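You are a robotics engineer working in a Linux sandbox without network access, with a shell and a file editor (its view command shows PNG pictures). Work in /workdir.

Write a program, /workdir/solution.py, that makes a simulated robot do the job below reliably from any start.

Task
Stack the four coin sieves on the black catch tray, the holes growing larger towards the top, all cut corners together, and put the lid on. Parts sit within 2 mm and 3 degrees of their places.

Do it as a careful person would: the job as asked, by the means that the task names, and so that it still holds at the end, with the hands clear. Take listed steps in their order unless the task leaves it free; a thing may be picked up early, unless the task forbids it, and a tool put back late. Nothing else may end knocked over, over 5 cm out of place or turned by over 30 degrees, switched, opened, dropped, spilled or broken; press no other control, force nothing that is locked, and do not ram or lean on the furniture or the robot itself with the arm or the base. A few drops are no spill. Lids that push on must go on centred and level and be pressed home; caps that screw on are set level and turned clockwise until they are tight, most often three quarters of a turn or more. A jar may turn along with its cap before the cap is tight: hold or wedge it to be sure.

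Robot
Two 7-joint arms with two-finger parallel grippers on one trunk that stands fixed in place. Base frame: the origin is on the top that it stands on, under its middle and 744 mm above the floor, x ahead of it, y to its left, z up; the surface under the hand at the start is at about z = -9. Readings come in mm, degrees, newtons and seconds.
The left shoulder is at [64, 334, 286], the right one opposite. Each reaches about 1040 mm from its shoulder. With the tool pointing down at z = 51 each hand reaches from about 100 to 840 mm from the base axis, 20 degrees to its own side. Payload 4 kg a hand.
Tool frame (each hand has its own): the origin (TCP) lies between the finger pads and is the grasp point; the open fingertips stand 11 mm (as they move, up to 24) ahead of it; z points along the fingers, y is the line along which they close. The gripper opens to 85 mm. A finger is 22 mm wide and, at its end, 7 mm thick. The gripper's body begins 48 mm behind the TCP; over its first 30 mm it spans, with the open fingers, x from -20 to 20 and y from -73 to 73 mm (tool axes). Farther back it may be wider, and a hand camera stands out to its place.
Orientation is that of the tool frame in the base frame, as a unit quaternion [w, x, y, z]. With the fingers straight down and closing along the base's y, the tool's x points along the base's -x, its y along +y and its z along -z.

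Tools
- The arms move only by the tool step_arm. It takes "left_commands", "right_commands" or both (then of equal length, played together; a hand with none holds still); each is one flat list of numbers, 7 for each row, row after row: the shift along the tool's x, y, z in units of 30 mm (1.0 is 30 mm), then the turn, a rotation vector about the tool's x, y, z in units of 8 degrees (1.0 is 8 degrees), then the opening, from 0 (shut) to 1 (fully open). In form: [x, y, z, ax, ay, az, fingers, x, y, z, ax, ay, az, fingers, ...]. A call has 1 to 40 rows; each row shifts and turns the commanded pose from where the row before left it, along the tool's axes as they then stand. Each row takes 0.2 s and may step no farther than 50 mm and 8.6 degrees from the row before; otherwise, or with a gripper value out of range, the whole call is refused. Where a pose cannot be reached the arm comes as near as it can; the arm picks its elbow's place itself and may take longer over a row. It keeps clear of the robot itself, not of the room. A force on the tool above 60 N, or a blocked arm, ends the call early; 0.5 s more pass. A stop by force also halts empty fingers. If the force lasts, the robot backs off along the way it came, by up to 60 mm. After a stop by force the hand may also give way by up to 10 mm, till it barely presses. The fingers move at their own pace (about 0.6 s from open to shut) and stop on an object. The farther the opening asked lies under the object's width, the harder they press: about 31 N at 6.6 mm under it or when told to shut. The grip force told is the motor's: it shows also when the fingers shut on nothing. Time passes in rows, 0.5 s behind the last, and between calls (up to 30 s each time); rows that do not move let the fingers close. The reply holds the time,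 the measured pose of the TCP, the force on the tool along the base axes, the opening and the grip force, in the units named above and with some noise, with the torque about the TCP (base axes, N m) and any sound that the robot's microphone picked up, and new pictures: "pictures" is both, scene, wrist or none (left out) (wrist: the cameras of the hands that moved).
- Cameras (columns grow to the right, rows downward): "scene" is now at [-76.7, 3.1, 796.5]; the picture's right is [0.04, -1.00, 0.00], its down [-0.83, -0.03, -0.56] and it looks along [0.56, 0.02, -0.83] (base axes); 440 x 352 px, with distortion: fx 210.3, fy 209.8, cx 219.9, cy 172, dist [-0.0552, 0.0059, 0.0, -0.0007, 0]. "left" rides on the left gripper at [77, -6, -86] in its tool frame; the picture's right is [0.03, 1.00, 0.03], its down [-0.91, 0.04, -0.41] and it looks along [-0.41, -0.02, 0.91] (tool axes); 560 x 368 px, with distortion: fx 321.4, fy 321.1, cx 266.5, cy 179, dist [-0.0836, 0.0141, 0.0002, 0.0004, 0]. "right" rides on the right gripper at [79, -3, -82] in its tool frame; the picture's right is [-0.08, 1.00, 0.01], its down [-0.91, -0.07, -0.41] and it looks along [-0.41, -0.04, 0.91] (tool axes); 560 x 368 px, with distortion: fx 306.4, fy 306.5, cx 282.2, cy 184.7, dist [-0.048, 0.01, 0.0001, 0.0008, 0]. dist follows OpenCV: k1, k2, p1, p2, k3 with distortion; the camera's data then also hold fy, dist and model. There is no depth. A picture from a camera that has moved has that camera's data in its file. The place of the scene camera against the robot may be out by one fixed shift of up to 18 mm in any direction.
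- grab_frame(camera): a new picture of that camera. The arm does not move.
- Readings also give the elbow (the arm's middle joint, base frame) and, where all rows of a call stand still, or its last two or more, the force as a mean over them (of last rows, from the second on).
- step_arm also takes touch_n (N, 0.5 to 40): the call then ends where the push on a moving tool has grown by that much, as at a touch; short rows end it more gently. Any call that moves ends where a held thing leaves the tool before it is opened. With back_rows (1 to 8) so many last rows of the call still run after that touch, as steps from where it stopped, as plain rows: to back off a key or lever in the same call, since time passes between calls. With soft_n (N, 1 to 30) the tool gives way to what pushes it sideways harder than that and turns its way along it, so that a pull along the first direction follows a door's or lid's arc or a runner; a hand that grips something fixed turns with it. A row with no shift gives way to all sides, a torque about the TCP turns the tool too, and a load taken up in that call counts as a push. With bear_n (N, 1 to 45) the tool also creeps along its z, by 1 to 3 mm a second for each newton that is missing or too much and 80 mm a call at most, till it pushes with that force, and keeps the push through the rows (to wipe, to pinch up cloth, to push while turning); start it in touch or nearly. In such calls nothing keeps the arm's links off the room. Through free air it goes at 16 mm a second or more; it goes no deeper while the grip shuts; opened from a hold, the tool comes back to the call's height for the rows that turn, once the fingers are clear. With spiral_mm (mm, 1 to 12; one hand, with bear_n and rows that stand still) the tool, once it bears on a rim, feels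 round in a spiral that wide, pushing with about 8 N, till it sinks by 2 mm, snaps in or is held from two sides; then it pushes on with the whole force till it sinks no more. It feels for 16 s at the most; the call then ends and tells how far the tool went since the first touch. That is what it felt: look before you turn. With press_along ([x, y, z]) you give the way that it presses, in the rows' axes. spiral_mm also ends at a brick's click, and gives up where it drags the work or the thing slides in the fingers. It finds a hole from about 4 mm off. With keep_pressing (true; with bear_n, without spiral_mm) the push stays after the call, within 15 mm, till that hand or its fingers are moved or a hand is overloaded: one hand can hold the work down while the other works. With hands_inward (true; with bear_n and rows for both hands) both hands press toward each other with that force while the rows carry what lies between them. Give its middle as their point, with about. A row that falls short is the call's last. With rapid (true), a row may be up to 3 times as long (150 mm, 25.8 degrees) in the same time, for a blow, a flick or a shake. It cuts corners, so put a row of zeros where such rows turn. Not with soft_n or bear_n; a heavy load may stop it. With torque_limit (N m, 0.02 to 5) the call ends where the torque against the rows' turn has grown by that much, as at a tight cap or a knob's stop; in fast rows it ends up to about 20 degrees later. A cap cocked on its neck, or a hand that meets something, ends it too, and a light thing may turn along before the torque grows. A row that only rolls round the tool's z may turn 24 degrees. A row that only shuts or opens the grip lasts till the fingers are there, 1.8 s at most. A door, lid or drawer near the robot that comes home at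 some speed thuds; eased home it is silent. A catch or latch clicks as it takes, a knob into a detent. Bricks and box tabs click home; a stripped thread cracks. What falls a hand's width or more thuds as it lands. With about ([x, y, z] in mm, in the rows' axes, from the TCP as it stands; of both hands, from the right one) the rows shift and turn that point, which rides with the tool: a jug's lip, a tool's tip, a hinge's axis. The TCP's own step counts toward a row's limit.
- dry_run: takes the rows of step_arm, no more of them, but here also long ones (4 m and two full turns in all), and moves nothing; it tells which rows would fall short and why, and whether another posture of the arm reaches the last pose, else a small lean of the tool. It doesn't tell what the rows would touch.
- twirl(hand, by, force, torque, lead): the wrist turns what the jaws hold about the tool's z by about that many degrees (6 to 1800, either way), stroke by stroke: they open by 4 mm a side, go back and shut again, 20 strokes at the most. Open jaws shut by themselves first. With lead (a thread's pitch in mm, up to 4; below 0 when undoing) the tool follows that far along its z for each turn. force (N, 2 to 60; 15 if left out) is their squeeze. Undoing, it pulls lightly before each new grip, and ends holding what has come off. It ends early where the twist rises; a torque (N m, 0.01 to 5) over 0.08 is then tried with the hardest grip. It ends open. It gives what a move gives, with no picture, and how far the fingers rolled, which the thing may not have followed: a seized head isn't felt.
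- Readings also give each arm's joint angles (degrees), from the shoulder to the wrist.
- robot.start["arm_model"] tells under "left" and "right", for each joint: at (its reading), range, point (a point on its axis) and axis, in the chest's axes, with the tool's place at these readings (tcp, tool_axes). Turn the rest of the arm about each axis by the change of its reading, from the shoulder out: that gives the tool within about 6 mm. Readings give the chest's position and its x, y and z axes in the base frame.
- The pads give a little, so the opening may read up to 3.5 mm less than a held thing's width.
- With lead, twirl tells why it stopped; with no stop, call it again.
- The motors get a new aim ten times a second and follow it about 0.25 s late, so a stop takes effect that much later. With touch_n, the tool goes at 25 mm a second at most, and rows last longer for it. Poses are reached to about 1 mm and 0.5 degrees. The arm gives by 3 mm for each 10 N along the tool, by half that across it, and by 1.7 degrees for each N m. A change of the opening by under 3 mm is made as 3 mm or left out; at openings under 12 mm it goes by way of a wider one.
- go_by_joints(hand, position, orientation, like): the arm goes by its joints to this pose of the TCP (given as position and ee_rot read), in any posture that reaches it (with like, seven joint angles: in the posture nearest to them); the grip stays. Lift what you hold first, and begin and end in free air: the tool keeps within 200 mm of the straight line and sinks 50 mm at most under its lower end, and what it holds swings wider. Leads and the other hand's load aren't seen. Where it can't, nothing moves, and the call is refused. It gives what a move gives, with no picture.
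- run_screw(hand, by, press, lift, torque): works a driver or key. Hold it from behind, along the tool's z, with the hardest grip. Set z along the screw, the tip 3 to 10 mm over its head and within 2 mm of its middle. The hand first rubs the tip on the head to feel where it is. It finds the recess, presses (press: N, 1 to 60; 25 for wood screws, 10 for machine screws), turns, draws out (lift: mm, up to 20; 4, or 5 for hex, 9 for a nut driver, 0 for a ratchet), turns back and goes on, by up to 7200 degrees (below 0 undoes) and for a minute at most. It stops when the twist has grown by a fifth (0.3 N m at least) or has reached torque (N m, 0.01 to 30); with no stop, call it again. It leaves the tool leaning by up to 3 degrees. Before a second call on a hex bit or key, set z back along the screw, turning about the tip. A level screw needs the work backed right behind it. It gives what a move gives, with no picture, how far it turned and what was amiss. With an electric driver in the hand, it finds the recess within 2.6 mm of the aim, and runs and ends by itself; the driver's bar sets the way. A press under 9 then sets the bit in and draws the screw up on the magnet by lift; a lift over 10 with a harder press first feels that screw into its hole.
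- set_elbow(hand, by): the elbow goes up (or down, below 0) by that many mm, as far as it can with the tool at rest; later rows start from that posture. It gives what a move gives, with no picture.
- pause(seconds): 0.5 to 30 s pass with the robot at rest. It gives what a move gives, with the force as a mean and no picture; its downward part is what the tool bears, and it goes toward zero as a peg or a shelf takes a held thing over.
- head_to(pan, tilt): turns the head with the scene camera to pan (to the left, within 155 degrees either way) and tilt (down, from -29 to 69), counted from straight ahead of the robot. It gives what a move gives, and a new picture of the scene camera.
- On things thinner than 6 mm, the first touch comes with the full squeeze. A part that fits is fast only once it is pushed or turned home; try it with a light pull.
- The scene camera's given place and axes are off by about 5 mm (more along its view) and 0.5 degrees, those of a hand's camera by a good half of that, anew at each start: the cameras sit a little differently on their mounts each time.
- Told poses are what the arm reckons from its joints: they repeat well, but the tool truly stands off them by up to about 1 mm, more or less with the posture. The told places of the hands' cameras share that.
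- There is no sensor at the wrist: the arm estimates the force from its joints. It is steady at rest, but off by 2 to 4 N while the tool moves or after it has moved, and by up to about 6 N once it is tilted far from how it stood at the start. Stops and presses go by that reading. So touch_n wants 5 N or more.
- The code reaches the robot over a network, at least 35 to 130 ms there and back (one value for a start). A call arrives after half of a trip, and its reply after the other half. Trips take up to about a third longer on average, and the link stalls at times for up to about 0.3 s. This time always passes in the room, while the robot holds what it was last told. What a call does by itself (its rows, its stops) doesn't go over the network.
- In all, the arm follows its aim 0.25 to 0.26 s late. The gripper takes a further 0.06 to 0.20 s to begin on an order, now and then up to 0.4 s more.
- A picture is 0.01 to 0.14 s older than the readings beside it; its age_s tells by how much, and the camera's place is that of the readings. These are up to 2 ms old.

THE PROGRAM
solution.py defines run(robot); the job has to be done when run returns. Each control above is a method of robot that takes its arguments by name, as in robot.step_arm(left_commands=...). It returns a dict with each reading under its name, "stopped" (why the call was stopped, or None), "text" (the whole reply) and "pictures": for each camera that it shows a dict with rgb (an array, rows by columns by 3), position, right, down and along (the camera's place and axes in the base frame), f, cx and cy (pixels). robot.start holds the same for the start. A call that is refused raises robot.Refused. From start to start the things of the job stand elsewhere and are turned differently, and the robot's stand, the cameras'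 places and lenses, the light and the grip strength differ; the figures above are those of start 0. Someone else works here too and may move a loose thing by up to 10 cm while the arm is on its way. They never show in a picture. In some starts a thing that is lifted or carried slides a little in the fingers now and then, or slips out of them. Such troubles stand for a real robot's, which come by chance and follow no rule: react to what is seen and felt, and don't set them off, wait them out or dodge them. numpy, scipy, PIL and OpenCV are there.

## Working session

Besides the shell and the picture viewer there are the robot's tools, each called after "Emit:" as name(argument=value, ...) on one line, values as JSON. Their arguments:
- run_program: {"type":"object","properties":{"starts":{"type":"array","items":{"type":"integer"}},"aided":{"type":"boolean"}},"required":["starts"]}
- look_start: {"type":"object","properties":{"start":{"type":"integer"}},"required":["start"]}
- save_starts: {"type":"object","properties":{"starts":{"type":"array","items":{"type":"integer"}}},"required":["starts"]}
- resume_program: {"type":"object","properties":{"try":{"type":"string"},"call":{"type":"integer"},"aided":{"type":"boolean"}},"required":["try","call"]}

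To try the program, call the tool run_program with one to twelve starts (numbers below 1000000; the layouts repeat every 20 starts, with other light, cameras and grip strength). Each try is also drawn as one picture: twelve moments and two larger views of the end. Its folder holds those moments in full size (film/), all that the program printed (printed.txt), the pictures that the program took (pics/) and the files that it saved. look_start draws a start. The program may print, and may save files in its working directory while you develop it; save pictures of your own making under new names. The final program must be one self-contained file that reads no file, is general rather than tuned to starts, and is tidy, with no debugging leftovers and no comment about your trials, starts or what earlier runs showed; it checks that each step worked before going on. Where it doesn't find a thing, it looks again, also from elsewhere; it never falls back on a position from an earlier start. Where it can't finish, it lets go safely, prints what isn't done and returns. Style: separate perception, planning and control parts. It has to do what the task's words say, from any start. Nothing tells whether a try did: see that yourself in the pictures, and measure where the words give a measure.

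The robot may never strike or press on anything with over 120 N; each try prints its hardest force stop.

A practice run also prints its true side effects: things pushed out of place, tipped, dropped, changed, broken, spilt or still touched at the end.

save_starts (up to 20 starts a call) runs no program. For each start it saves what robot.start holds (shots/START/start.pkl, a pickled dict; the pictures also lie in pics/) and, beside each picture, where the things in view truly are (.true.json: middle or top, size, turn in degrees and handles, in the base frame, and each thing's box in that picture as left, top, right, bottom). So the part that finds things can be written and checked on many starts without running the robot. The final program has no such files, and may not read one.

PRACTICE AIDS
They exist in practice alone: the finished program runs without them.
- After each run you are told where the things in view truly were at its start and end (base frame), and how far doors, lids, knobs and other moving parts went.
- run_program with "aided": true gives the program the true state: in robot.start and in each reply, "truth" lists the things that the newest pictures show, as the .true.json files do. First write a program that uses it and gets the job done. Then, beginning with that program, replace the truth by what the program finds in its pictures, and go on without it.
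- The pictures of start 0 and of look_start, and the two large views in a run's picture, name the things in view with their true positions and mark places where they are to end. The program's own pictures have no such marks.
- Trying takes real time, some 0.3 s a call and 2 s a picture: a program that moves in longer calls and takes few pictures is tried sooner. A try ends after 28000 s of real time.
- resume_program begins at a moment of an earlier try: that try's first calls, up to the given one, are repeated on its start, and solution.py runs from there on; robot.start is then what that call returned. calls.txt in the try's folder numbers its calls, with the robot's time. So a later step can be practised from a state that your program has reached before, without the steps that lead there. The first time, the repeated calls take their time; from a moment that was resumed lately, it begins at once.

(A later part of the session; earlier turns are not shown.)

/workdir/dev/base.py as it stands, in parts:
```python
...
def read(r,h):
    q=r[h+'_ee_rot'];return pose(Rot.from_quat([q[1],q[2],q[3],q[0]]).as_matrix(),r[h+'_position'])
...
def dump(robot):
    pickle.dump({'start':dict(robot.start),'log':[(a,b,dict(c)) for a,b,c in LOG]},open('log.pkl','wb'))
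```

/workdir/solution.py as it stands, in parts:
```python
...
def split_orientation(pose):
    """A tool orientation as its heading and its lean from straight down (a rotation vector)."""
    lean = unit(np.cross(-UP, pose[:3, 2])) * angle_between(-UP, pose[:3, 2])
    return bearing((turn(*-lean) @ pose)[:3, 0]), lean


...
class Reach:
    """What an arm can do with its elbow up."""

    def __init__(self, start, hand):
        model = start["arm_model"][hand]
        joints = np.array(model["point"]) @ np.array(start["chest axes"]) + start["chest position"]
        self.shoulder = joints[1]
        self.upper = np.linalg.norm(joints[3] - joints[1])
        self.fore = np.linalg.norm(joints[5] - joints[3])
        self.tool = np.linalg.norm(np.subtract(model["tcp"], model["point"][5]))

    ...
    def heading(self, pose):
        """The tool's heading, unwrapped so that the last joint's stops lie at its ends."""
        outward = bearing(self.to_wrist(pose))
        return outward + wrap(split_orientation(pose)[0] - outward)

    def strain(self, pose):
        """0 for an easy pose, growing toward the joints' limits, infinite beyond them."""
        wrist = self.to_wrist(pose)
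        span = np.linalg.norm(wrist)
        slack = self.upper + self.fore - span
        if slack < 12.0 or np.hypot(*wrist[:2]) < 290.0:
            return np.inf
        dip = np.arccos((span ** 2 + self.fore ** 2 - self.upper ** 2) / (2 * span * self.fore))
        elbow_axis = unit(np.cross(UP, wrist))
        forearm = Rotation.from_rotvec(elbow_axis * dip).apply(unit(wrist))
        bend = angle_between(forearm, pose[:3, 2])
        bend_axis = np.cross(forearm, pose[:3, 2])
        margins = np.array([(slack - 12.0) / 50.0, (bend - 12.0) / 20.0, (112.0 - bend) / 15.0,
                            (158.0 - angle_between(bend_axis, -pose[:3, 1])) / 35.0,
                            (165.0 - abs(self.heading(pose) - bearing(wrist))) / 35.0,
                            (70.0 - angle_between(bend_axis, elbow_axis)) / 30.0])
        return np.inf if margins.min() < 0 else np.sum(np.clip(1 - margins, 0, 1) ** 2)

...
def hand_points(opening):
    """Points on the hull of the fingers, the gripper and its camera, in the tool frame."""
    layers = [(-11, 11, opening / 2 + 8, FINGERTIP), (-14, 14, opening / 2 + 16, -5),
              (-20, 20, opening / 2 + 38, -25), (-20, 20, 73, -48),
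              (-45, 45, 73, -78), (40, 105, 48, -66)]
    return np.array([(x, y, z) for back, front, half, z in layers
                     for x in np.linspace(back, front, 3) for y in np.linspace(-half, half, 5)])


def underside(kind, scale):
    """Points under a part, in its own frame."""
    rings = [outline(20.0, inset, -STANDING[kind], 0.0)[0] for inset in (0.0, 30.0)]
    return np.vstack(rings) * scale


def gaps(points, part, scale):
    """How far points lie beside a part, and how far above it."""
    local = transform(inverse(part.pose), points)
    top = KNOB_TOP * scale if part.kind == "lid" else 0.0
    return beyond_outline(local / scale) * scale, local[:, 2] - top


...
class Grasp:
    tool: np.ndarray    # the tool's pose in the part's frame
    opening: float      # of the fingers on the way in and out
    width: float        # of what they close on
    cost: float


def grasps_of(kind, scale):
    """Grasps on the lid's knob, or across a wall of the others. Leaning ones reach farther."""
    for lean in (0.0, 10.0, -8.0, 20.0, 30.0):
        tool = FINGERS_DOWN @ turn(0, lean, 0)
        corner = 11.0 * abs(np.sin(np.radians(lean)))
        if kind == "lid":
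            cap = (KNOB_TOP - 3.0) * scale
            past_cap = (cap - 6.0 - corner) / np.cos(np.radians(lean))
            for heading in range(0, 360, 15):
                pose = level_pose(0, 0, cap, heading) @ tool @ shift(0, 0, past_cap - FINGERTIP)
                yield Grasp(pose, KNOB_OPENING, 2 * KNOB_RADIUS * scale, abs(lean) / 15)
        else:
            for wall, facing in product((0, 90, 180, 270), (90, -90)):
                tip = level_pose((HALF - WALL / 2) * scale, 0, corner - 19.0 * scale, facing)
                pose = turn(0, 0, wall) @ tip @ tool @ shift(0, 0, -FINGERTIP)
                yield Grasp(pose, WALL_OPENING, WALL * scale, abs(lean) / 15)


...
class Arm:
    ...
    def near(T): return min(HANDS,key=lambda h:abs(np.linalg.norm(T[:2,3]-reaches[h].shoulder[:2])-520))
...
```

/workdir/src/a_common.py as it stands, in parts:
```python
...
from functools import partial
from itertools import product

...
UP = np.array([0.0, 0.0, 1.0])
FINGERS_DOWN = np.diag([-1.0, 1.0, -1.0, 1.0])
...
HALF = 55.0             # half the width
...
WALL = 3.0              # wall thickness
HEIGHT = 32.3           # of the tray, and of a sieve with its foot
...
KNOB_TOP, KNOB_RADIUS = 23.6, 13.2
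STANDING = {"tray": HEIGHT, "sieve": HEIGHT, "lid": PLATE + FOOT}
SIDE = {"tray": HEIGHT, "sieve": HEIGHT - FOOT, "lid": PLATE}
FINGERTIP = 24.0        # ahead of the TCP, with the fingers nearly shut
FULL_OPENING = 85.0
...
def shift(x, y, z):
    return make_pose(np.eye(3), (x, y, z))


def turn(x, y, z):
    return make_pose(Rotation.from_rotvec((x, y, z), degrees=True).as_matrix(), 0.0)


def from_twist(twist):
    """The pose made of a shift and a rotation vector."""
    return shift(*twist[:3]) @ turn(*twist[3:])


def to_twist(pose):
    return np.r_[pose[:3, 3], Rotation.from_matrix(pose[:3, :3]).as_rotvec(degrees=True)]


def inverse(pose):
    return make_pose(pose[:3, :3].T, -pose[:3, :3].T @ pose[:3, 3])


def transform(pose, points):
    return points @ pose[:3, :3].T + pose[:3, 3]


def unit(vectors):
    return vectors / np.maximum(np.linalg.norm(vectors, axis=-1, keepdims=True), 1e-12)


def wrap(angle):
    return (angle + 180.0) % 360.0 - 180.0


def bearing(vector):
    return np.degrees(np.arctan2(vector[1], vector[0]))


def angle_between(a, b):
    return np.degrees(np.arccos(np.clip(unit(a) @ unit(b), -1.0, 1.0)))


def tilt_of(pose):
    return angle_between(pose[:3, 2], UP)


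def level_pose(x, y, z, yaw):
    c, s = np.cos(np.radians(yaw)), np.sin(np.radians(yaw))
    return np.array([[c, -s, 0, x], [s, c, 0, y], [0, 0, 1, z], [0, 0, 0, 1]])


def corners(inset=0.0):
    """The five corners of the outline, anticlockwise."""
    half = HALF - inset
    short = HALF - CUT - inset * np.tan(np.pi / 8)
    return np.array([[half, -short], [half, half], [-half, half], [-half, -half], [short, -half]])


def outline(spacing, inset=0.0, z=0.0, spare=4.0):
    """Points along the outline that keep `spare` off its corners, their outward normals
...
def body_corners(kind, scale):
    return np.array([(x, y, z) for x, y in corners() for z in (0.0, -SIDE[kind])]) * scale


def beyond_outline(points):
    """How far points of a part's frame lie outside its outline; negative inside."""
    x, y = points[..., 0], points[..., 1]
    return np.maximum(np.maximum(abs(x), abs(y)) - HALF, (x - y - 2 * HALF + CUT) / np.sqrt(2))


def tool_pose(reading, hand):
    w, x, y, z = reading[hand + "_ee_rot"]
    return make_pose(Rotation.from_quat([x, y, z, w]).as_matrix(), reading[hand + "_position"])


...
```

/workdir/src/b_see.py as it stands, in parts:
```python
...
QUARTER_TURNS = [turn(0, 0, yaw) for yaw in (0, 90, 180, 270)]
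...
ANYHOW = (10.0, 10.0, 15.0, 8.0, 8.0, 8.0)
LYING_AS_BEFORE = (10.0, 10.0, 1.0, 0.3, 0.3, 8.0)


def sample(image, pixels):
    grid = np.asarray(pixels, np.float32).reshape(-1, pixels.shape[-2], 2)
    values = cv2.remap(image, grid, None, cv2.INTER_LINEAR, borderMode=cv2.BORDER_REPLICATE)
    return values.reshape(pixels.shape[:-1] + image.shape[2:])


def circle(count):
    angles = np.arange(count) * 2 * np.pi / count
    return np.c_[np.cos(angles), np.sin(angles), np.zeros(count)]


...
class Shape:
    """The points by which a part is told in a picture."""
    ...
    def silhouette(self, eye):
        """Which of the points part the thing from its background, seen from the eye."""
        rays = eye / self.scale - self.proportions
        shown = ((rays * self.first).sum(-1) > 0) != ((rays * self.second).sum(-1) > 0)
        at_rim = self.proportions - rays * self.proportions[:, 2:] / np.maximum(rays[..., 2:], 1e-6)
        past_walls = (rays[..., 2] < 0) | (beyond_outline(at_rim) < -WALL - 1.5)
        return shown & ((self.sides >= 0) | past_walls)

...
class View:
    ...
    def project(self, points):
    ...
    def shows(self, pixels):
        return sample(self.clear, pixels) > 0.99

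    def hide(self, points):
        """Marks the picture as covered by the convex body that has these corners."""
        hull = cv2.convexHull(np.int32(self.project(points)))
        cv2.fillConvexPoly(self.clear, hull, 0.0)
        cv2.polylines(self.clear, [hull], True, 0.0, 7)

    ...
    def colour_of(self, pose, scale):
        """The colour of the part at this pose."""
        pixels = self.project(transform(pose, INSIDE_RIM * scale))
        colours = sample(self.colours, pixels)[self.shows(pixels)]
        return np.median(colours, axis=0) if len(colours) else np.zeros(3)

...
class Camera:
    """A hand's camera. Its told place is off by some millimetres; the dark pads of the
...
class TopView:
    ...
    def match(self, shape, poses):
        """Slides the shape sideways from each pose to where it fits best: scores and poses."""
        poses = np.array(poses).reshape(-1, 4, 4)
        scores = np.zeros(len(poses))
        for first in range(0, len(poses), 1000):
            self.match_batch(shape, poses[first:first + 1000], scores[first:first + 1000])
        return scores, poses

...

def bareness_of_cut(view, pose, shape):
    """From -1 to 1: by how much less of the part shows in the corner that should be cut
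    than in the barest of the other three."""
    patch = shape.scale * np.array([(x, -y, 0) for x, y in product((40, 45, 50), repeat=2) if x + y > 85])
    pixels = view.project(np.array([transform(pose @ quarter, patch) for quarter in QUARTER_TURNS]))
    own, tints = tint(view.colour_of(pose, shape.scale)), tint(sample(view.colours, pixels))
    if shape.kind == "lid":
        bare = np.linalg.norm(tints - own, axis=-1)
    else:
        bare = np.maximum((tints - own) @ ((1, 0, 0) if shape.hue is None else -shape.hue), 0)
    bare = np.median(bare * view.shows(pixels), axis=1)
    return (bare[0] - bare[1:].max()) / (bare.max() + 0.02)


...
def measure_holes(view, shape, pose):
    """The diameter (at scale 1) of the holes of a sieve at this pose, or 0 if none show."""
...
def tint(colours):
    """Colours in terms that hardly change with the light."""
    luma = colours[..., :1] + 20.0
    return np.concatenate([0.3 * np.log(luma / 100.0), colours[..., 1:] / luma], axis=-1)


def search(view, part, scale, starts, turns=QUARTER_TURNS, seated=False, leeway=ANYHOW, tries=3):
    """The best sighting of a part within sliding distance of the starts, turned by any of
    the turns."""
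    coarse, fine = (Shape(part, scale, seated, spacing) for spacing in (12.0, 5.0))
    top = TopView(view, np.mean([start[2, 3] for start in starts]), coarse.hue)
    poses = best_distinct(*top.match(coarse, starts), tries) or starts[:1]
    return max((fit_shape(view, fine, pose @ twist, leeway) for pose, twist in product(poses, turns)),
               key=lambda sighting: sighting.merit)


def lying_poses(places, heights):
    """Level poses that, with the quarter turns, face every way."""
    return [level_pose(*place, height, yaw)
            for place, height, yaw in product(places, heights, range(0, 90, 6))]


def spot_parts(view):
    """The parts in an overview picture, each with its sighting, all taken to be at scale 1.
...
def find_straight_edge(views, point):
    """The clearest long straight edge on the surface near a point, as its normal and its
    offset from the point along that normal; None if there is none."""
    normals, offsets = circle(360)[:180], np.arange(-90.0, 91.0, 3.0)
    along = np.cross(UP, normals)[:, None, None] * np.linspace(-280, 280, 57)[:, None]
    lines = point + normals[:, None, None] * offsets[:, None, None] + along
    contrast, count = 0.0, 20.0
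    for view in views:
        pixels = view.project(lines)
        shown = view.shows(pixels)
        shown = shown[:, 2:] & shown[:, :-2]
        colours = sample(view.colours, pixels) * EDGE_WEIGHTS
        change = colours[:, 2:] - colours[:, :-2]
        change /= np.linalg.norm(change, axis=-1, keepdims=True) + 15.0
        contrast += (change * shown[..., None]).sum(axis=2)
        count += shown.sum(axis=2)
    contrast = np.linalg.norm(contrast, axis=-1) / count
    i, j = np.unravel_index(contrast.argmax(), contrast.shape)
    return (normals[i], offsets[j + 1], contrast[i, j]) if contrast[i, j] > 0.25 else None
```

```bash
cd /workdir && python3 - <<'EOF'
p='/workdir/src/b_see.py';s=open(p).read()
def rep(a,b):
    global s
    assert s.count(a)==1,(s.count(a),a);s=s.replace(a,b)
rep('''LYING_AS_BEFORE = (10.0, 10.0, 1.0, 0.3, 0.3, 8.0)
''','''ABOUT_LEVEL = (10.0, 10.0, 2.0, 0.6, 0.6, 8.0)
LYING_AS_BEFORE = (10.0, 10.0, 1.0, 0.3, 0.3, 8.0)
IN_THE_FINGERS = (5.0, 5.0, 8.0, 3.0, 3.0, 5.0)
''')
rep('''def search(view, part, scale, starts, turns=QUARTER_TURNS, seated=False, leeway=ANYHOW, tries=3):''','''def search(view, part, scale, starts, leeway=ANYHOW, turns=QUARTER_TURNS, seated=False):''')
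rep("*top.match(coarse, starts), tries)","*top.match(coarse, starts), 3)")
rep('''    return max((fit_shape(view, fine, pose @ twist, leeway) for pose, twist in product(poses, turns)),
               key=lambda sighting: sighting.merit)
''','''    return best_of(fit_shape(view, fine, pose @ way, leeway) for pose, way in product(poses, turns))
''')
rep('''def bareness_of_cut''','''def best_of(sightings):
    return max(sightings, key=lambda sighting: sighting.merit, default=None)


def bareness_of_cut''')
rep('''    return (normals[i], offsets[j + 1], contrast[i, j]) if contrast[i, j] > 0.25 else None
''','''    return (normals[i], offsets[j + 1]) if contrast[i, j] > 0.2 else None


def likely_places(view, part):
    """The middles of the patches in view that have the part's colour and about its size."""
    cell, height = 5.0, part.pose[2, 3]
    ticks = np.arange(-450.0, 450.0, cell)
    x, y = np.meshgrid(view.eye[0] + ticks, view.eye[1] + ticks)
    points = np.dstack([x, y, np.full_like(x, height)])
    pixels = view.project(points)
    tints = tint(sample(view.colours, pixels))
    if part.kind == "sieve":
        alike = np.linalg.norm((tints - part.tint)[..., 1:], axis=-1) / np.hypot(*part.tint[1:])
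    else:
        alike = np.linalg.norm(tints - part.tint, axis=-1) / 0.25
    alike = np.exp(-(2 * alike) ** 2) * view.shows(pixels)
    patches = ndimage.uniform_filter(alike, 21) - 0.8 * ndimage.uniform_filter(alike, 37)
    for _ in range(3):
        best = np.unravel_index(patches.argmax(), patches.shape)
        if patches[best] > 0.05:
            yield points[best]
        patches[np.linalg.norm(points - points[best], axis=-1) < 90.0] = 0.0


def leaning_poses(eye, through, heights):
    """Poses on a line of sight that, with the quarter turns, lean and face every way."""
    leans = [np.eye(4)] + [turn(*tilt * axis) for tilt in (10, 20, 30, 41, 53, 65)
                           for axis in circle(round(32 * np.sin(np.radians(tilt))))]
    places = [eye + (through - eye) * (height - eye[2]) / (through - eye)[2] for height in heights]
    facings = [turn(0, 0, yaw) for yaw in np.arange(0, 90, 7.5)]
    return [shift(*place) @ lean @ facing for place, lean, facing in product(places, leans, facings)]


class Scene:
    """What the pictures have shown of the parts."""

    def __init__(self):
        self.parts = []
        self.scale = 1.0
        self.ground = 0.0       # height of what the parts lie on
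        self.area = None        # two opposite corners of where they were found
        self.overviews = []
        self.sightings = {}     # the one that each part's pose comes from
        self.rays = []          # (part, eye, way from there to the part if it had scale 1)

    def nearest_in_tint(self, shade):
        return min(self.parts, key=lambda part: np.linalg.norm(unit(part.tint) - unit(shade)))

    def note(self, part, sighting):
        part.pose = levelled(sighting.pose) if tilt_of(sighting.pose) < 1.5 else sighting.pose
        self.sightings[part] = sighting

    def add_ray(self, part, sighting, scale):
        if part.kind == "sieve" and sighting.in_view > 0.8:
            self.rays.append((part, sighting.eye, (sighting.pose[:3, 3] - sighting.eye) / scale))

    def add_overview(self, view):
        for spotted, sighting in list(spot_parts(view)):
            view.hide(transform(spotted.pose, body_corners(spotted.kind, 1.05)))
            part = next((known for known in self.parts if known.kind == spotted.kind and (
                known.kind != "sieve" or angle_between(known.tint[1:], spotted.tint[1:]) < 25.0)),
                spotted)
            if part is spotted:
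                self.parts.append(part)
            if part is spotted or sighting.merit > self.sightings[part].merit:
                part.tint, part.hole = spotted.tint, spotted.hole
                self.note(part, sighting)
            self.add_ray(part, sighting, 1.0)

    def measure_set(self):
        """Takes the scale from sieves seen from two places, and from it all distances."""
        scales, weights = [self.scale], [1.0]
        for (part, eye, ray), (other, other_eye, other_ray) in combinations(self.rays, 2):
            base, change = other_eye - eye, ray - other_ray
            scale = base @ change / max(change @ change, 1.0)
            if part is other and abs(scale - 1) < 0.15 and np.linalg.norm(base - scale * change) < 6:
                scales.append(scale)
                weights.append(change @ change)
        scale = np.median(np.repeat(scales, np.int32(np.ceil(np.divide(weights, 1000.0)))))
        for part, sighting in self.sightings.items():
            ray = part.pose[:3, 3] - sighting.eye
            part.pose = shift(*ray * (scale / self.scale - 1)) @ part.pose
        self.scale = scale
        rims = [part.pose[2, 3] for part in self.parts if part.kind == "sieve"]
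        self.ground = np.percentile(rims, 70) - HEIGHT * scale
        places = np.array([part.pose[:2, 3] for part in self.parts])
        self.area = np.array([places.min(axis=0), places.max(axis=0)])

    def resting_height(self, part):
        return self.ground + STANDING[part.kind] * self.scale

    def guesses(self, view, part):
        """Ever wider sets of poses: as the part was, lying elsewhere, leaning on something."""
        rest = self.resting_height(part)
        if part.kind == "tray":
            yield lying_poses([part.pose[:2, 3]], [rest])
        else:
            yield [part.pose @ level_pose(0, 0, z, yaw) for z, yaw in product((0, -7, 7), (0, -5, 5))]
        places = list(likely_places(view, part))
        for place in places:
            yield lying_poses([place[:2]], [rest])
        highest = max(other.pose[2, 3] for other in self.parts) + HALF
        for place in places if part.kind != "tray" else []:
            step = 0.05 * max(view.eye[2] - highest, 150.0)
            yield leaning_poses(view.eye, place, np.arange(rest, min(highest, view.eye[2] - 100), step))

    def locate(self, view, part):
        """Looks for a part in a picture and notes where it is. Returns the sighting, or None."""
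        sure, least = (0.7, 0.55) if part.kind == "tray" else (0.88, 0.7)
        leeway = ABOUT_LEVEL if part.kind == "tray" else ANYHOW
        sightings = []
        for starts in self.guesses(view, part):
            sighting = search(view, part, self.scale, starts, leeway)
            shade = tint(view.colour_of(sighting.pose, self.scale))
            if sighting.matched > least and sighting.sides >= 3 and self.nearest_in_tint(shade) is part:
                sightings.append(sighting)
                if sighting.matched > sure:
                    break
        if sightings:
            self.note(part, best_of(sightings))
        return best_of(sightings)

    def follow(self, view, part):
        """The pose of a part that may be partly hidden, if it is still about where it was."""
        shape = Shape(part, self.scale)
        sighting = fit_shape(view, shape, part.pose, LYING_AS_BEFORE)
        return sighting.pose if sighting.matched > (0.5 if part.kind == "tray" else 0.65) else None

    def find_held(self, view, part, expected):
        """The pose of a held part, which may have slid or swung in the fingers; or None."""
        sighting = fit_shape(view, Shape(part, self.scale), expected, IN_THE_FINGERS)
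        if sighting.matched < 0.85:
            in_hand = inverse(view.tool) @ expected
            starts = [view.tool @ turn(sag, swing, twist) @ shift(0, 0, slide) @ in_hand
                      for sag, swing, twist, slide
                      in product((-5, 0, 5), range(-21, 22, 7), (-4, 0, 4), range(-4, 17, 4))]
            sighting = best_of([sighting, search(view, part, self.scale, starts, IN_THE_FINGERS,
                                                 turns=[np.eye(4)])])
        return sighting.pose if sighting.matched > 0.65 else None

    def mat_edge_by(self, part):
        """The edge of the mat near a part: the way onto the mat, and how far the part's
        middle is on it. None if no edge is near."""
        edge = find_straight_edge(self.overviews, np.r_[part.pose[:2, 3], self.ground])
        if edge is None:
            return None
        normal, offset = edge
        side = np.sign((self.area.mean(axis=0) - part.pose[:2, 3]) @ normal[:2] - offset)
        return side * normal, -side * offset
''')
open(p,'w').write(s)
p='/workdir/src/a_common.py';s=open(p).read()
rep("import product","import combinations, product")
rep('''def corners(''','''def levelled(pose):
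    return level_pose(*pose[:3, 3], bearing(pose[:2, 0] + pose[1::-1, 1] * (1, -1)))


def distance(a, b):
    """How far apart two poses are, seen from above."""
    return np.linalg.norm((a - b)[:2, 3])


def corners(''')
open(p,'w').write(s)
EOF
cat > src/c_plan.py <<'EOF'


# ======================================================================================
# Planning
# ======================================================================================

WALL_OPENING, KNOB_OPENING = 24.0, 50.0
APPROACH = 40.0         # a grasp is approached and left along the part's axis, this far
HOVER = 34.0            # height over its place from which a held part is lowered
MAST_RADIUS = 95.0      # kept free around the robot's own axis
CLOSE, WIDE = 0.72, 1.2     # mm per pixel of a close look and of an overview
WORK_AREA = [(x, y, 0.0) for y, ahead in ((0, 1), (-230, -1), (230, 1))
             for x in (270, 510, 750)[::ahead]]


def split_orientation(pose):
    """A tool orientation as its heading and its lean from straight down (a rotation vector)."""
    lean = unit(np.cross(-UP, pose[:3, 2])) * angle_between(-UP, pose[:3, 2])
    return bearing((turn(*-lean) @ pose)[:3, 0]), lean


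def join_orientation(heading, lean):
    return turn(*lean) @ turn(0, 0, heading + 180.0) @ FINGERS_DOWN


class Reach:
    """What an arm can do with its elbow up."""

    def __init__(self, start, hand):
        model = start["arm_model"][hand]
        joints = np.array(model["point"]) @ np.array(start["chest axes"]) + start["chest position"]
        self.shoulder = joints[1]
        self.upper = np.linalg.norm(joints[3] - joints[1])
        self.fore = np.linalg.norm(joints[5] - joints[3])
        self.tool = np.linalg.norm(np.subtract(model["tcp"], model["point"][5]))
        outward = 35.0 * np.sign(self.shoulder[1])
        self.parking = (level_pose(*self.shoulder, outward) @ shift(490, 0, -40)
                        @ join_orientation(0, (0, 0, 0)))
        self.parking_joints = [float(outward * model["axis"][0][2]), 25.0, 0.0, 85.0, 0.0, 70.0, 0.0]

    def to_wrist(self, pose):
        return pose[:3, 3] - self.tool * pose[:3, 2] - self.shoulder

    def heading(self, pose):
        """The tool's heading, unwrapped so that the last joint's stops lie at its ends."""
        outward = bearing(self.to_wrist(pose))
        return outward + wrap(split_orientation(pose)[0] - outward)

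    def strain(self, pose):
        """0 for an easy pose, growing toward the joints' limits, infinite beyond them."""
        wrist = self.to_wrist(pose)
        span = np.linalg.norm(wrist)
        slack = self.upper + self.fore - span
        if slack < 12.0 or np.hypot(*wrist[:2]) < 290.0:
            return np.inf
        dip = np.arccos((span ** 2 + self.fore ** 2 - self.upper ** 2) / (2 * span * self.fore))
        elbow_axis = unit(np.cross(UP, wrist))
        forearm = Rotation.from_rotvec(elbow_axis * dip).apply(unit(wrist))
        elbow_ahead = (wrist - self.fore * forearm) @ np.cross(elbow_axis, UP)
        bend = angle_between(forearm, pose[:3, 2])
        bend_axis = np.cross(forearm, pose[:3, 2])
        margins = np.array([(slack - 12.0) / 50.0, (elbow_ahead - 40.0) / 100.0,
                            (bend - 12.0) / 20.0, (112.0 - bend) / 15.0,
                            (158.0 - angle_between(bend_axis, -pose[:3, 1])) / 35.0,
                            (165.0 - abs(self.heading(pose) - bearing(wrist))) / 35.0,
                            (70.0 - angle_between(bend_axis, elbow_axis)) / 30.0])
        return np.inf if margins.min() < 0 else np.sum(np.clip(1 - margins, 0, 1) ** 2)

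    def sweep(self, start, goal, stride=35.0, swing=7.0):
        """Poses from start to goal that swing round the shoulder and turn the way that the
        last joint allows."""
        def state(pose):
            out = pose[:2, 3] - self.shoulder[:2]
            return np.r_[bearing(out), np.hypot(*out), pose[2, 3],
                         self.heading(pose), split_orientation(pose)[1]]

        first, last = state(start), state(goal)
        change = last - first
        change[0] = np.radians(change[0]) * max(first[1], last[1])
        count = int(max(np.linalg.norm(change[:3]) / stride, np.linalg.norm(change[3:]) / swing))
        return [level_pose(*self.shoulder[:2], z, round_) @ level_pose(out, 0, 0, -round_)
                @ join_orientation(heading, lean)
                for round_, out, z, heading, *lean in np.linspace(first, last, count + 2)]


def hand_points(opening):
    """Points on the hull of the fingers, the gripper and its camera, in the tool frame."""
    layers = [(-11, 11, opening / 2 + 8, FINGERTIP), (-14, 14, opening / 2 + 16, -5),
              (-20, 20, opening / 2 + 38, -25), (-20, 20, 73, -48),
              (-45, 45, 73, -78), (40, 105, 48, -66)]
    return np.array([(x, y, z) for back, front, half, z in layers
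                     for x in np.linspace(back, front, 3) for y in np.linspace(-half, half, 5)])


def underside(kind, scale):
    """Points under a part, in its own frame."""
    rings = [outline(20.0, inset, -STANDING[kind], 0.0)[0] for inset in (0.0, 30.0)]
    return np.vstack(rings) * scale


def gaps(points, part, scale):
    """How far points lie beside a part, and how far above it."""
    local = transform(inverse(part.pose), points)
    top = KNOB_TOP * scale if part.kind == "lid" else 0.0
    return beyond_outline(local / scale) * scale, local[:, 2] - top


def seat_on(below, kind, scale):
    return below @ shift(0, 0, SIDE[kind] * scale)


@dataclass
class Grasp:
    tool: np.ndarray    # the tool's pose in the part's frame
    opening: float      # of the fingers on the way in and out
    width: float        # of what they close on
    cost: float


def grasps_of(kind, scale):
    """Grasps on the lid's knob, or across a wall of the others. Leaning ones reach farther."""
    for lean in (0.0, 10.0, -8.0, 20.0, 30.0):
        tool = FINGERS_DOWN @ turn(0, lean, 0)
        corner = 11.0 * abs(np.sin(np.radians(lean)))
        if kind == "lid":
            cap = (KNOB_TOP - 3.0) * scale
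            past_cap = (cap - 6.0 - corner) / np.cos(np.radians(lean))
            for heading in range(0, 360, 15):
                pose = level_pose(0, 0, cap, heading) @ tool @ shift(0, 0, past_cap - FINGERTIP)
                yield Grasp(pose, KNOB_OPENING, 2 * KNOB_RADIUS * scale, abs(lean) / 15)
        else:
            for wall, facing in product((0, 90, 180, 270), (90, -90)):
                tip = level_pose((HALF - WALL / 2) * scale, 0, corner - 19.0 * scale, facing)
                pose = turn(0, 0, wall) @ tip @ tool @ shift(0, 0, -FINGERTIP)
                yield Grasp(pose, WALL_OPENING, WALL * scale, abs(lean) / 15)


def cheapest_first(options):
    """The options, given each after its cost, that are possible at all."""
    ranked = sorted(options, key=lambda option: option[0])
    return [option[1:] for option in ranked if np.isfinite(option[0])]


class Planner:
    """Chooses views, grasps, places and routes. Moves nothing."""

    def __init__(self, scene, reaches):
        self.scene, self.reaches = scene, reaches

    def clearance(self, points, ignored=()):
        """The least distance of the points from the parts and from the robot's mast."""
        from_mast = np.hypot(points[:, 0], points[:, 1]).min() - MAST_RADIUS
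        return min([from_mast] + [np.maximum(*gaps(points, part, self.scene.scale)).min()
                                  for part in self.scene.parts if part not in ignored])

    def lies_on(self, part, other):
        """Whether a part lies on another or leans against it."""
        scale = self.scene.scale
        beside = gaps(transform(part.pose, underside(part.kind, scale)), other, scale)[0]
        return part.pose[2, 3] > self.scene.resting_height(part) + 4.0 and beside.min() < 5.0

    def route(self, hand, start, goal, hull, margin, held=None):
        """Poses from start to goal that rise wherever the hull comes near something."""
        poses = self.reaches[hand].sweep(start, goal)
        floors = []
        for pose in poses:
            points = transform(pose, hull)
            headroom = points[:, 2].min() - self.scene.ground
            for part in self.scene.parts:
                if part is not held:
                    beside, above = gaps(points, part, self.scene.scale)
                    headroom = above[beside < 30.0].min(initial=headroom)
            floors.append(pose[2, 3] + margin - headroom)
        floors = ndimage.maximum_filter1d(floors, 3, mode="nearest")
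        return [shift(0, 0, max(floor - pose[2, 3], 0.0)) @ pose
                for floor, pose in zip(floors, poses)] + [goal]

    def views(self, hand, camera, now, target, detail, unlike):
        """Costs and tool poses from which the hand's camera sees the target, best from
        straight above and with another heading than in the poses `unlike`."""
        reach, hull = self.reaches[hand], hand_points(FULL_OPENING)
        sight = unit(camera.mount[:3, :3] @ [0.0, -0.11, 1.0])
        upright = -np.degrees(np.arctan2(sight[0], sight[2]))
        for heading, slant, farther in product(range(0, 360, 20), (0, -8, 8, -20, 20), (1.0, 1.3)):
            aim = camera.mount[:3, 3] + sight * camera.focal * detail * farther
            pose = (level_pose(*target, heading) @ FINGERS_DOWN @ turn(0, upright + slant, 0)
                    @ shift(*-aim))
            cost = reach.strain(pose)
            if np.isfinite(cost) and self.clearance(transform(pose, hull)) > 20.0:
                cost += (slant / (20 if detail == CLOSE else 50)) ** 2 + 4 * (farther - 1)
                cost += abs(reach.heading(pose) - reach.heading(now)) / 300
                cost += sum(max(0.0, 1 - angle_between(pose[:3, 1], other[:3, 1]) / 90.0)
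                            for other in unlike)
                yield cost, pose

    def grasps(self, hand, part, goal=None):
        """Costs and grasps by which the hand can take up a part and bring it to the goal."""
        for grasp in grasps_of(part.kind, self.scene.scale):
            places = [part.pose] if goal is None else [part.pose, goal]
            poses = [place @ shift(0, 0, z) @ grasp.tool for place in places for z in (0, APPROACH)]
            hulls = np.vstack([transform(pose, hand_points(grasp.opening)) for pose in poses])
            room = min(self.clearance(hulls, [part]), hulls[:, 2].min() - self.scene.ground)
            if room > 2.0:
                if goal is not None:
                    poses.append(goal @ shift(*-1.4 * grasp.tool[:2, 3], HOVER) @ grasp.tool)
                strain = max(map(self.reaches[hand].strain, poses))
                free = self.clearance(hulls[:len(hulls) // len(places)], [part])
                yield grasp.cost + strain + 2 * max(0.0, 1 - free / 25.0), grasp

    def lookouts(self, hand, view, in_hand, below, seat):
        """Costs and tool poses near the seat from which the camera sees the part below past
        the held one. The view tells what the held part and the fingers leave free."""
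        shape = Shape(below, self.scene.scale)
        for x, y, z in product(range(-120, 121, 20), range(-120, 121, 20), (0, 30)):
            pose = seat @ shift(x, y, HOVER + z) @ inverse(in_hand)
            as_seen = view.tool @ inverse(pose) @ below.pose
            shown = (shape.silhouette(transform(inverse(as_seen), view.eye))
                     & view.shows(view.project(transform(as_seen, shape.points))))
            edges = shape.along[:, :2] * (shown * shape.trust)[:, None]
            weakest = np.linalg.eigvalsh(edges.T @ edges)[0]
            if weakest > 5.0:
                cost = 25.0 / weakest + np.hypot(x, y) / 250 + z / 100
                yield cost + self.reaches[hand].strain(pose), pose

    def free_places(self, hand, part, now, in_hand):
        """Costs and poses at which the held part can be put down among the others."""
        scene, reach = self.scene, self.reaches[hand]
        hull = np.vstack([underside(part.kind, scene.scale),
                          transform(inverse(in_hand), hand_points(KNOB_OPENING))])
        xs, ys = (np.arange(low - 30, high + 31, 40.0) for low, high in scene.area.T)
        for x, y, yaw in product(xs, ys, range(0, 360, 45)):
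            pose = level_pose(x, y, scene.resting_height(part), yaw)
            room = self.clearance(transform(pose, hull), [part])
            if room > 12.0:
                tool = pose @ inverse(in_hand)
                cost = reach.strain(tool) + reach.strain(shift(0, 0, HOVER) @ tool) + 40.0 / room
                cost += np.linalg.norm(scene.area.mean(axis=0) - (x, y)) / 400
                cost += distance(tool, now) / 800 + abs(reach.heading(tool) - reach.heading(now)) / 400
                yield cost, pose

    def steady_place(self, tray):
        """Where to put a tray that teeters on the mat's edge: a little farther onto the mat,
        or just off it. None if it stands steady, or if there is no room."""
        scene = self.scene
        inward, margin = scene.mat_edge_by(tray) or (UP, np.inf)
        hull = underside(tray.kind, scene.scale)
        overlap = margin + (hull @ tray.pose[:3, :3].T @ inward).max()
        if margin > 13.0 or overlap < 0.0:
            return None
        way = np.clip(min(28.0 - margin, -overlap - 8.0, key=abs), -42.0, 42.0)
        lying = shift(0, 0, scene.resting_height(tray) - tray.pose[2, 3]) @ levelled(tray.pose)
        for share, aside in product((1.0, 0.7), (0, 15, -15)):
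            goal = shift(*share * way * inward + aside * np.cross(UP, inward)) @ lying
            if self.clearance(transform(goal, hull), [tray]) > 6.0:
                return goal
        return None
EOF
cat > src/d_arm.py <<'EOF'


# ======================================================================================
# Control
# ======================================================================================

TOUCH = 7.0             # N at which a part that is lowered has landed
SIEVES = 4
MOST_STEPS = 45


class Setback(Exception):
    """A step did not work out."""


class Arm:
    """Moves one arm and keeps its latest reading."""

    def __init__(self, robot, hand):
        self.robot, self.hand = robot, hand
        self.reach, self.camera = Reach(robot.start, hand), Camera(robot.start, hand)
        self.reading = robot.start
        self.aim = self.pose
        self.opening = FULL_OPENING

    @property
    def pose(self):
        return tool_pose(self.reading, self.hand)

    @property
    def width(self):
        return self.reading[self.hand + "_gripper_width"]

    def rows(self, poses, stride, swing):
        rows, here = [], self.aim
        for pose in poses:
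            step = to_twist(inverse(here) @ pose)
            count = int(np.ceil(max(np.linalg.norm(step[:3]) / stride,
                                    np.linalg.norm(step[3:]) / swing) - 1e-6))
            for i in range(count):
                along = step[:3] @ turn(*(step[3:] * i / count))[:3, :3]
                rows.append([*(along / count / 30), *(step[3:] / count / 8)])
            here = pose
        return rows

    def commands(self, rows):
        flat = [float(value) for row in rows for value in (*row, self.opening / FULL_OPENING)]
        return {self.hand + "_commands": flat}

    def can_follow(self, stops):
        """Whether the robot's own solver gets through these poses."""
        poses = [self.aim]
        for stop in stops:
            poses += self.reach.sweep(poses[-1], stop, 200.0, 45.0)[1:]
        try:
            reply = self.robot.dry_run(**self.commands(self.rows(poses, 400.0, 90.0) + [[0] * 6]))
        except self.robot.Refused:
            return False
        return "would fall short" not in reply["text"]

    def move(self, poses, stride=40.0, rest=0, pictures="none", **options):
        """Goes through the poses and rests for some rows. Returns why it stopped, or None."""
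        rows = self.rows(poses, stride, 8.0) + [[0] * 6] * rest
        while rows:
            batch, rows = rows[:40], rows[40:]
            self.reading = self.robot.step_arm(pictures="none" if rows else pictures,
                                               **self.commands(batch), **options)
            if self.reading["stopped"]:
                self.aim = self.pose
                return self.reading["stopped"]
            if "out of reach" in self.reading["text"]:
                self.aim = self.pose
                raise Setback(f"a pose is out of the {self.hand} arm's reach")
        aim = poses[-1] if poses else self.aim
        miss = to_twist(inverse(aim) @ self.pose)
        # Half of a small miss is scatter in the servos, not a drift of their aim.
        self.aim = aim @ from_twist(miss * (0.5 if np.linalg.norm(miss[:3]) < 2.0 else 1.0))
        return None

    def go(self, poses, **options):
        trouble = self.move(poses, **options)
        if trouble:
            raise Setback(trouble)

    def look(self):
        self.go([], rest=1, pictures="wrist")
        return self.camera.view(self.reading)

    def grip(self, opening):
        self.opening = opening
        self.move([], rest=1)

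    def park(self):
        """Goes out to its own side, into a posture with all joints far from their stops."""
        pose = self.reach.parking
        x, y, z, w = Rotation.from_matrix(pose[:3, :3]).as_quat().tolist()
        self.reading = self.robot.go_by_joints(hand=self.hand, position=pose[:3, 3].tolist(),
                                               orientation=[w, x, y, z],
                                               like=self.reach.parking_joints)
        self.aim = self.pose


class Job:
    """Builds the stack with one arm at a time, checking each step before the next."""

    def __init__(self, robot):
        self.setbacks = (Setback, robot.Refused)
        self.arms = {hand: Arm(robot, hand) for hand in HANDS}
        self.arm = self.arms[HANDS[0]]      # the one at work; the other is parked
        self.scene = Scene()
        self.planner = Planner(self.scene, {hand: arm.reach for hand, arm in self.arms.items()})
        self.order = []                     # all parts, from the bottom up
        self.stack = []                     # those that have been seen in place
        self.stack_checked = False
        self.tray_shifts = 0
        self.held = self.grasp = self.in_hand = None
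        self.tried = []                     # (part, hand, grasp) of each attempt so far

    # ---- Getting about

    def travel(self, goal):
        arm = self.arm
        hull = hand_points(max(arm.opening, arm.width))
        if self.held:
            load = transform(self.in_hand, underside(self.held.kind, self.scene.scale))
            hull = np.vstack([hull, load])
        margin = 24.0 if self.held else 15.0        # a held part may slide lower
        arm.go(self.planner.route(arm.hand, arm.aim, goal, hull, margin, self.held))
        self.check_grip()

    def use(self, hand):
        if hand != self.arm.hand:
            self.travel(self.arm.reach.parking)
            self.arm = self.arms[hand]
        return self.arm

    def change_cost(self, hand):
        return 0.0 if hand == self.arm.hand else 0.35

    # ---- Looking

    def look_at(self, target, detail, hand=None, unlike=()):
        """A picture of the target, if possible by the given hand, else by the one at work."""
        options = [(cost + 0.6 * (name != (hand or self.arm.hand)), name, pose)
                   for name, arm in self.arms.items() for cost, pose
                   in self.planner.views(name, arm.camera, arm.aim, target, detail, unlike)]
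        for name, pose in cheapest_first(options)[:36:3]:
            if self.use(name).can_follow([pose]):
                self.arm.opening = FULL_OPENING
                self.travel(pose)
                return self.arm.look()
        return None

    def inspect(self, part, hand=None):
        """Measures a part's pose from close above it, and returns that picture. If the part
        is not where it was, searches for it from ever farther places."""
        last = part.pose[:3, 3]
        places = sorted(WORK_AREA, key=lambda place: np.linalg.norm(place - last))
        earlier = []
        for place in [None, last] + places:
            if place is not None:
                view = self.look_at(place, WIDE, hand)
                if not (view and self.scene.locate(view, part)):
                    continue
            for _ in range(2):
                expected = part.pose
                view = self.look_at(expected[:3, 3], CLOSE, hand, earlier[-2:])
                sighting = view and self.scene.locate(view, part)
                earlier.append(self.arm.aim)
                if not sighting:
                    break
                if sighting.in_view > 0.85 and np.linalg.norm((part.pose - expected)[:3, 3]) < 30.0:
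                    return view
        raise Setback(f"the {part} is nowhere to be seen")

    def survey(self):
        """Finds all parts, measures the set and puts the sieves in order."""
        scene = self.scene
        for arm in sorted(self.arms.values(), key=lambda arm: -abs(arm.pose[1, 3])):
            arm.park()
        wanted = sorted(["tray", "lid"] + ["sieve"] * SIEVES)
        for again, place in product((False, True), WORK_AREA):
            view = self.look_at(place, WIDE, unlike=[self.arm.aim] * again)
            if view:
                scene.add_overview(view)
            if sorted(part.kind for part in scene.parts) == wanted:
                break
        else:
            raise Setback("of the parts, only these were found: " + ", ".join(map(str, scene.parts)))
        scene.measure_set()
        sieves = [part for part in scene.parts if part.kind == "sieve"]
        while sieves:
            sieve = min(sieves, key=lambda part: distance(part.pose, self.arm.aim))
            sieves.remove(sieve)
            view = self.inspect(sieve)
            sieve.hole = measure_holes(view, Shape(sieve, scene.scale), sieve.pose) or sieve.hole
            scene.add_ray(sieve, scene.sightings[sieve], scene.scale)
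        scene.measure_set()
        self.order = sorted(scene.parts, key=lambda part: (part.kind == "lid", part.hole))
        self.stack = self.order[:1]

    # ---- Handling

    def rank_grasps(self, part, goal):
        def repeats(hand, grasp):
            return sum(other is part and by == hand and np.allclose(way.tool[:3, 1], grasp.tool[:3, 1])
                       for other, by, way in self.tried)

        return cheapest_first((cost + self.change_cost(hand) + 0.3 * repeats(hand, grasp), hand, grasp)
                              for hand in HANDS for cost, grasp in self.planner.grasps(hand, part, goal))

    def pick(self, part, goal=None):
        """Takes a part up. Returns whether the grasp will reach the goal too."""
        for target in [goal, None]:
            places = [part.pose] if target is None else [part.pose, target]
            for hand, grasp in self.rank_grasps(part, target)[:8]:
                stops = [place @ shift(0, 0, z) @ grasp.tool
                         for place in places for z in (APPROACH, 0, APPROACH)]
                if self.use(hand).can_follow(stops):
                    self.take(part, grasp)
                    return target is goal
        raise Setback(f"the {part} cannot be grasped where it is")

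    def take(self, part, grasp):
        arm = self.arm
        self.tried.append((part, arm.hand, grasp))
        arm.opening = grasp.opening
        self.travel(part.pose @ shift(0, 0, APPROACH) @ grasp.tool)
        seen = self.scene.follow(arm.look(), part)
        if seen is None or distance(seen, part.pose) > 5.0:
            raise Setback(f"the {part} is no longer where it was")
        self.grasp = grasp
        arm.go([part.pose @ grasp.tool], stride=10.0, touch_n=10.0)
        arm.grip(0.0)
        self.held, self.in_hand = part, inverse(grasp.tool)
        self.check_grip()
        arm.go([shift(*12.0 * unit(part.pose[:3, 2] + UP)) @ arm.aim], stride=6.0)
        self.check_grip()

    def grip_holds(self):
        return 0.3 * self.grasp.width < self.arm.width < self.grasp.width + 4.0

    def check_grip(self):
        if self.held and not self.grip_holds():
            raise Setback(f"the {self.held} is not in the fingers")

    def look_at_held(self):
        """Measures how the part sits in the fingers. Returns the picture with it left out."""
        view = self.arm.look()
        self.check_grip()
        pose = self.scene.find_held(view, self.held, view.tool @ self.in_hand)
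        if pose is None:
            raise Setback(f"the {self.held} hangs askew in the fingers")
        self.in_hand = inverse(view.tool) @ pose
        view.hide(transform(pose, body_corners(self.held.kind, self.scene.scale)))
        return view

    def holding_at(self, goal, height):
        return goal @ shift(0, 0, height) @ inverse(self.in_hand)

    def lower(self, goal, early, late):
        """Lowers the held part till it lands. Returns whether that was no more than `early`
        above the goal or `late` below it."""
        arm = self.arm
        for height, stride in ((11.0, 5.0), (-late - 3.0, 2.5)):
            if arm.move([self.holding_at(goal, height)], stride=stride, touch_n=TOUCH):
                break
        self.check_grip()
        return -late < (inverse(goal) @ arm.pose @ self.in_hand)[2, 3] < early

    def let_go(self):
        """Opens the fingers and draws them out of the part."""
        arm, grasp = self.arm, self.grasp
        if self.held:
            self.held.pose = arm.pose @ self.in_hand
        self.held = self.grasp = None
        arm.grip(grasp.opening)
        arm.go([arm.aim @ inverse(grasp.tool) @ shift(0, 0, APPROACH) @ grasp.tool], stride=15.0)

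    def set_aside(self):
        """Puts the held part down on a free place."""
        blocked = []
        for goal, in cheapest_first(self.planner.free_places(self.arm.hand, self.held, self.arm.aim,
                                                             self.in_hand)):
            stops = [self.holding_at(goal, height) for height in (HOVER + 12.0, 0.0)]
            if any(distance(goal, other) < 2 * HALF for other in blocked):
                continue
            blocked.append(goal)
            if self.arm.can_follow(stops):
                self.travel(stops[0])
                if self.lower(goal, early=15.0, late=9.0):
                    self.let_go()
                    return
                self.arm.go(stops[:1], stride=15.0)
        raise Setback(f"there is no free place for the {self.held}")

    def recover(self):
        """Frees the hand after a setback."""
        self.stack_checked = False
        if self.grasp:
            self.arm.move([], rest=1)
            if self.held and self.grip_holds():
                self.set_aside()
            else:
                self.let_go()

    # ---- Stacking

    def seat_of(self, part):
        return seat_on(self.order[self.order.index(part) - 1].pose, part.kind, self.scene.scale)

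    def sits_level(self, part):
        """Whether a part is as low as its seat; on a rim it stands higher, or aslant."""
        seat = self.seat_of(part)
        return -6.0 < part.pose[2, 3] - seat[2, 3] < 2.8 and tilt_of(part.pose) < 2.0

    def follow_top(self):
        """Brings the poses of the stacked parts in line under the top one."""
        top = levelled(self.stack[-1].pose)
        for part in self.stack[:-1]:
            part.pose = shift(0, 0, part.pose[2, 3] - top[2, 3]) @ top

    def check_stack(self):
        """Makes sure that the tray stands steady and that the top part is seated."""
        top = self.stack[-1]
        height = top.pose[2, 3]
        self.inspect(top)
        if top.kind == "tray":
            goal = self.planner.steady_place(top)
            if goal is not None and self.tray_shifts < 4:
                self.tray_shifts += 1
                self.pick(top, goal)
                self.arm.go([self.holding_at(goal, 12.0)], stride=10.0)
                self.lower(goal, early=12.0, late=7.0)
                self.let_go()
                return
        else:
            if abs(top.pose[2, 3] - height) < 9.0:
                self.follow_top()
            if not self.sits_level(top):
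                self.stack.pop()
                return
        self.stack_checked = True

    def put_on_stack(self):
        """Lines the held part up with the top of the stack, both seen in one picture, and
        lowers it into its seat."""
        arm, part, below = self.arm, self.held, self.stack[-1]
        view = self.look_at_held()
        lookouts = cheapest_first(self.planner.lookouts(arm.hand, view, self.in_hand, below,
                                                        self.seat_of(part)))
        for lookout, in lookouts[:9:3]:
            self.travel(lookout)
            seen = self.scene.follow(self.look_at_held(), below)
            if seen is None:
                raise Setback(f"the {below} is no longer where it was")
            below.pose = levelled(seen)
            seat = self.seat_of(part)
            self.travel(self.holding_at(seat, HOVER))
            if self.lower(seat, early=2.8, late=3.0):
                self.let_go()
                return
            arm.go([self.holding_at(seat, HOVER)], stride=10.0)
        raise Setback(f"the {part} does not go into its seat")

    def add(self, part):
        seat = self.seat_of(part)
        ways = self.rank_grasps(part, seat)
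        self.inspect(part, ways[0][0] if ways else None)
        if not self.pick(part, seat):
            self.set_aside()
            return
        self.put_on_stack()
        self.inspect(part)
        off = to_twist(inverse(self.seat_of(part)) @ part.pose)
        if not (self.sits_level(part) and np.hypot(*off[:2]) < 15.0 and abs(off[5]) < 10.0):
            raise Setback(f"the {part} is not seated")
        self.stack.append(part)

    def part_in_the_way(self):
        """A loose part that lies on the stack or on the part that is to go on next."""
        wanted, *later = self.order[len(self.stack):]
        for part, under in [*product([wanted] + later, self.stack[-1:]), *product(later, [wanted])]:
            if self.planner.lies_on(part, under):
                return part
        return None

    def build(self):
        astray = None
        for _ in range(MOST_STEPS):
            if len(self.stack) == len(self.order):
                return
            try:
                if self.grasp:
                    self.recover()
                elif astray:
                    self.inspect(astray)
                    astray = None
                elif obstacle := self.part_in_the_way():
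                    self.inspect(obstacle)
                    self.pick(obstacle)
                    self.set_aside()
                elif not self.stack_checked:
                    self.check_stack()
                else:
                    self.add(self.order[len(self.stack)])
            except self.setbacks as setback:
                print("Setback:", setback)
                astray = self.held or astray
                self.stack_checked = False


def run(robot):
    job = Job(robot)
    job.survey()
    job.build()
    job.travel(job.arm.reach.parking)
    print("stacked", len(job.stack))
EOF
cat > dev/logger.py <<'EOF'


# ---- development logging wrapper
import pickle, time, sys
class Logged:
    def __init__(s,robot):
        s._r=robot;s.start=robot.start;s.Refused=robot.Refused;s.log=[];s.notes=[]
    def __getattr__(s,n):
        f=getattr(s._r,n)
        def g(**k):
            fr=sys._getframe(1);names=[];part=''
            while fr and fr.f_code.co_name not in('run','build'):
                if fr.f_code.co_name not in('move','go','w'): names.append(fr.f_code.co_name)
                if not part and isinstance(fr.f_locals.get('part'),Part): part=str(fr.f_locals['part'])
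                fr=fr.f_back
            tag='/'.join(names[::-1])+' '+part.replace('sieve with ','').replace(' mm holes','')
            try: r=f(**k)
            except s.Refused as e: note('REFUSED',n,tag,e);raise
            s.log.append((tag,n,{a:b for a,b in k.items() if 'commands' not in a},dict(r)))
            extra=[l for l in r['text'].split('\n') if 'short' in l or 'sound' in l or 'out of reach' in l]
            h=k.get('hand') or ('left' if 'left_commands' in k else 'right')
            if n!='dry_run' or extra: note(n if n!='step_arm' else '',tag,h[0],r.get('time_s'),r.get(h+'_position'),r.get(h+'_gripper_width'),np.int32(r.get(h+'_joint angles',[])),(r.get('stopped') or '')[:75],*extra)
            return r
        return g
def note(*a): ROBOT.notes.append('[%d] '%len(ROBOT.log)+' '.join(str(x) for x in a))
def spy(cls,name,show):
    f=getattr(cls,name)
    def w(*a,**k):
        r=f(*a,**k);note('      *',name,*show(r,*a,**k));return r
    setattr(cls,name,w)
def brief(T): return None if T is None else '%s yaw %.1f tilt %.1f'%(T[:3,3].round(1),bearing(T[:3,0]),tilt_of(T))
def sg(r): return r and 'm%.2f v%.2f s%d c%.2f %s'%(r.matched,r.in_view,r.sides,r.cut,brief(r.pose))
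_fit=fit_shape;LAST=[None]
def fit_shape(*a,**k): LAST[0]=_fit(*a,**k);return LAST[0]
spy(Scene,'locate',lambda r,s,v,p:(p,sg(r)))
spy(Scene,'follow',lambda r,s,v,p:(p,r is not None,sg(LAST[0]),to_twist(inverse(p.pose)@LAST[0].pose)))
spy(Scene,'find_held',lambda r,s,v,p,e:(p,'m%.2f'%LAST[0].matched,None if r is None else to_twist(inverse(e)@r)))
spy(Scene,'measure_set',lambda r,s:('%.1f ground %.1f'%(s.scale*110,s.ground),[round(float(p.hole),1) for p in s.parts]))
spy(Scene,'add_overview',lambda r,s,v:[str(p) for p in s.parts])
spy(Scene,'mat_edge_by',lambda r,s,p:(r,))
spy(Job,'lower',lambda r,s,g,**k:(r,to_twist(inverse(g)@s.arm.pose@s.in_hand)))
_print=print
def print(*a): note('PRINT',*a);_print('[%d]'%len(ROBOT.log),*[str(x)[:90] for x in a])
_run=run
def run(robot):
    global ROBOT
    np.set_printoptions(precision=2,suppress=True,linewidth=200)
    ROBOT=Logged(robot);t0=time.process_time()
    try: _run(ROBOT)
    finally:
        note('cpu',time.process_time()-t0)
        pickle.dump({'start':dict(robot.start),'log':ROBOT.log},open('log.pkl','wb'));open('notes.txt','w').write('\n'.join(ROBOT.notes)+'\n')
EOF
cat > dev/mk.sh <<'EOF'
cd /workdir; cat src/*.py dev/logger.py > solution.py; python3 -m py_compile solution.py; rm -rf __pycache__
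EOF
bash dev/mk.sh; python3 --version; python3 -m pyflakes solution.py 2>&1 | head
```

```text
Python 3.13.15
python3.13: No module named pyflakes
```

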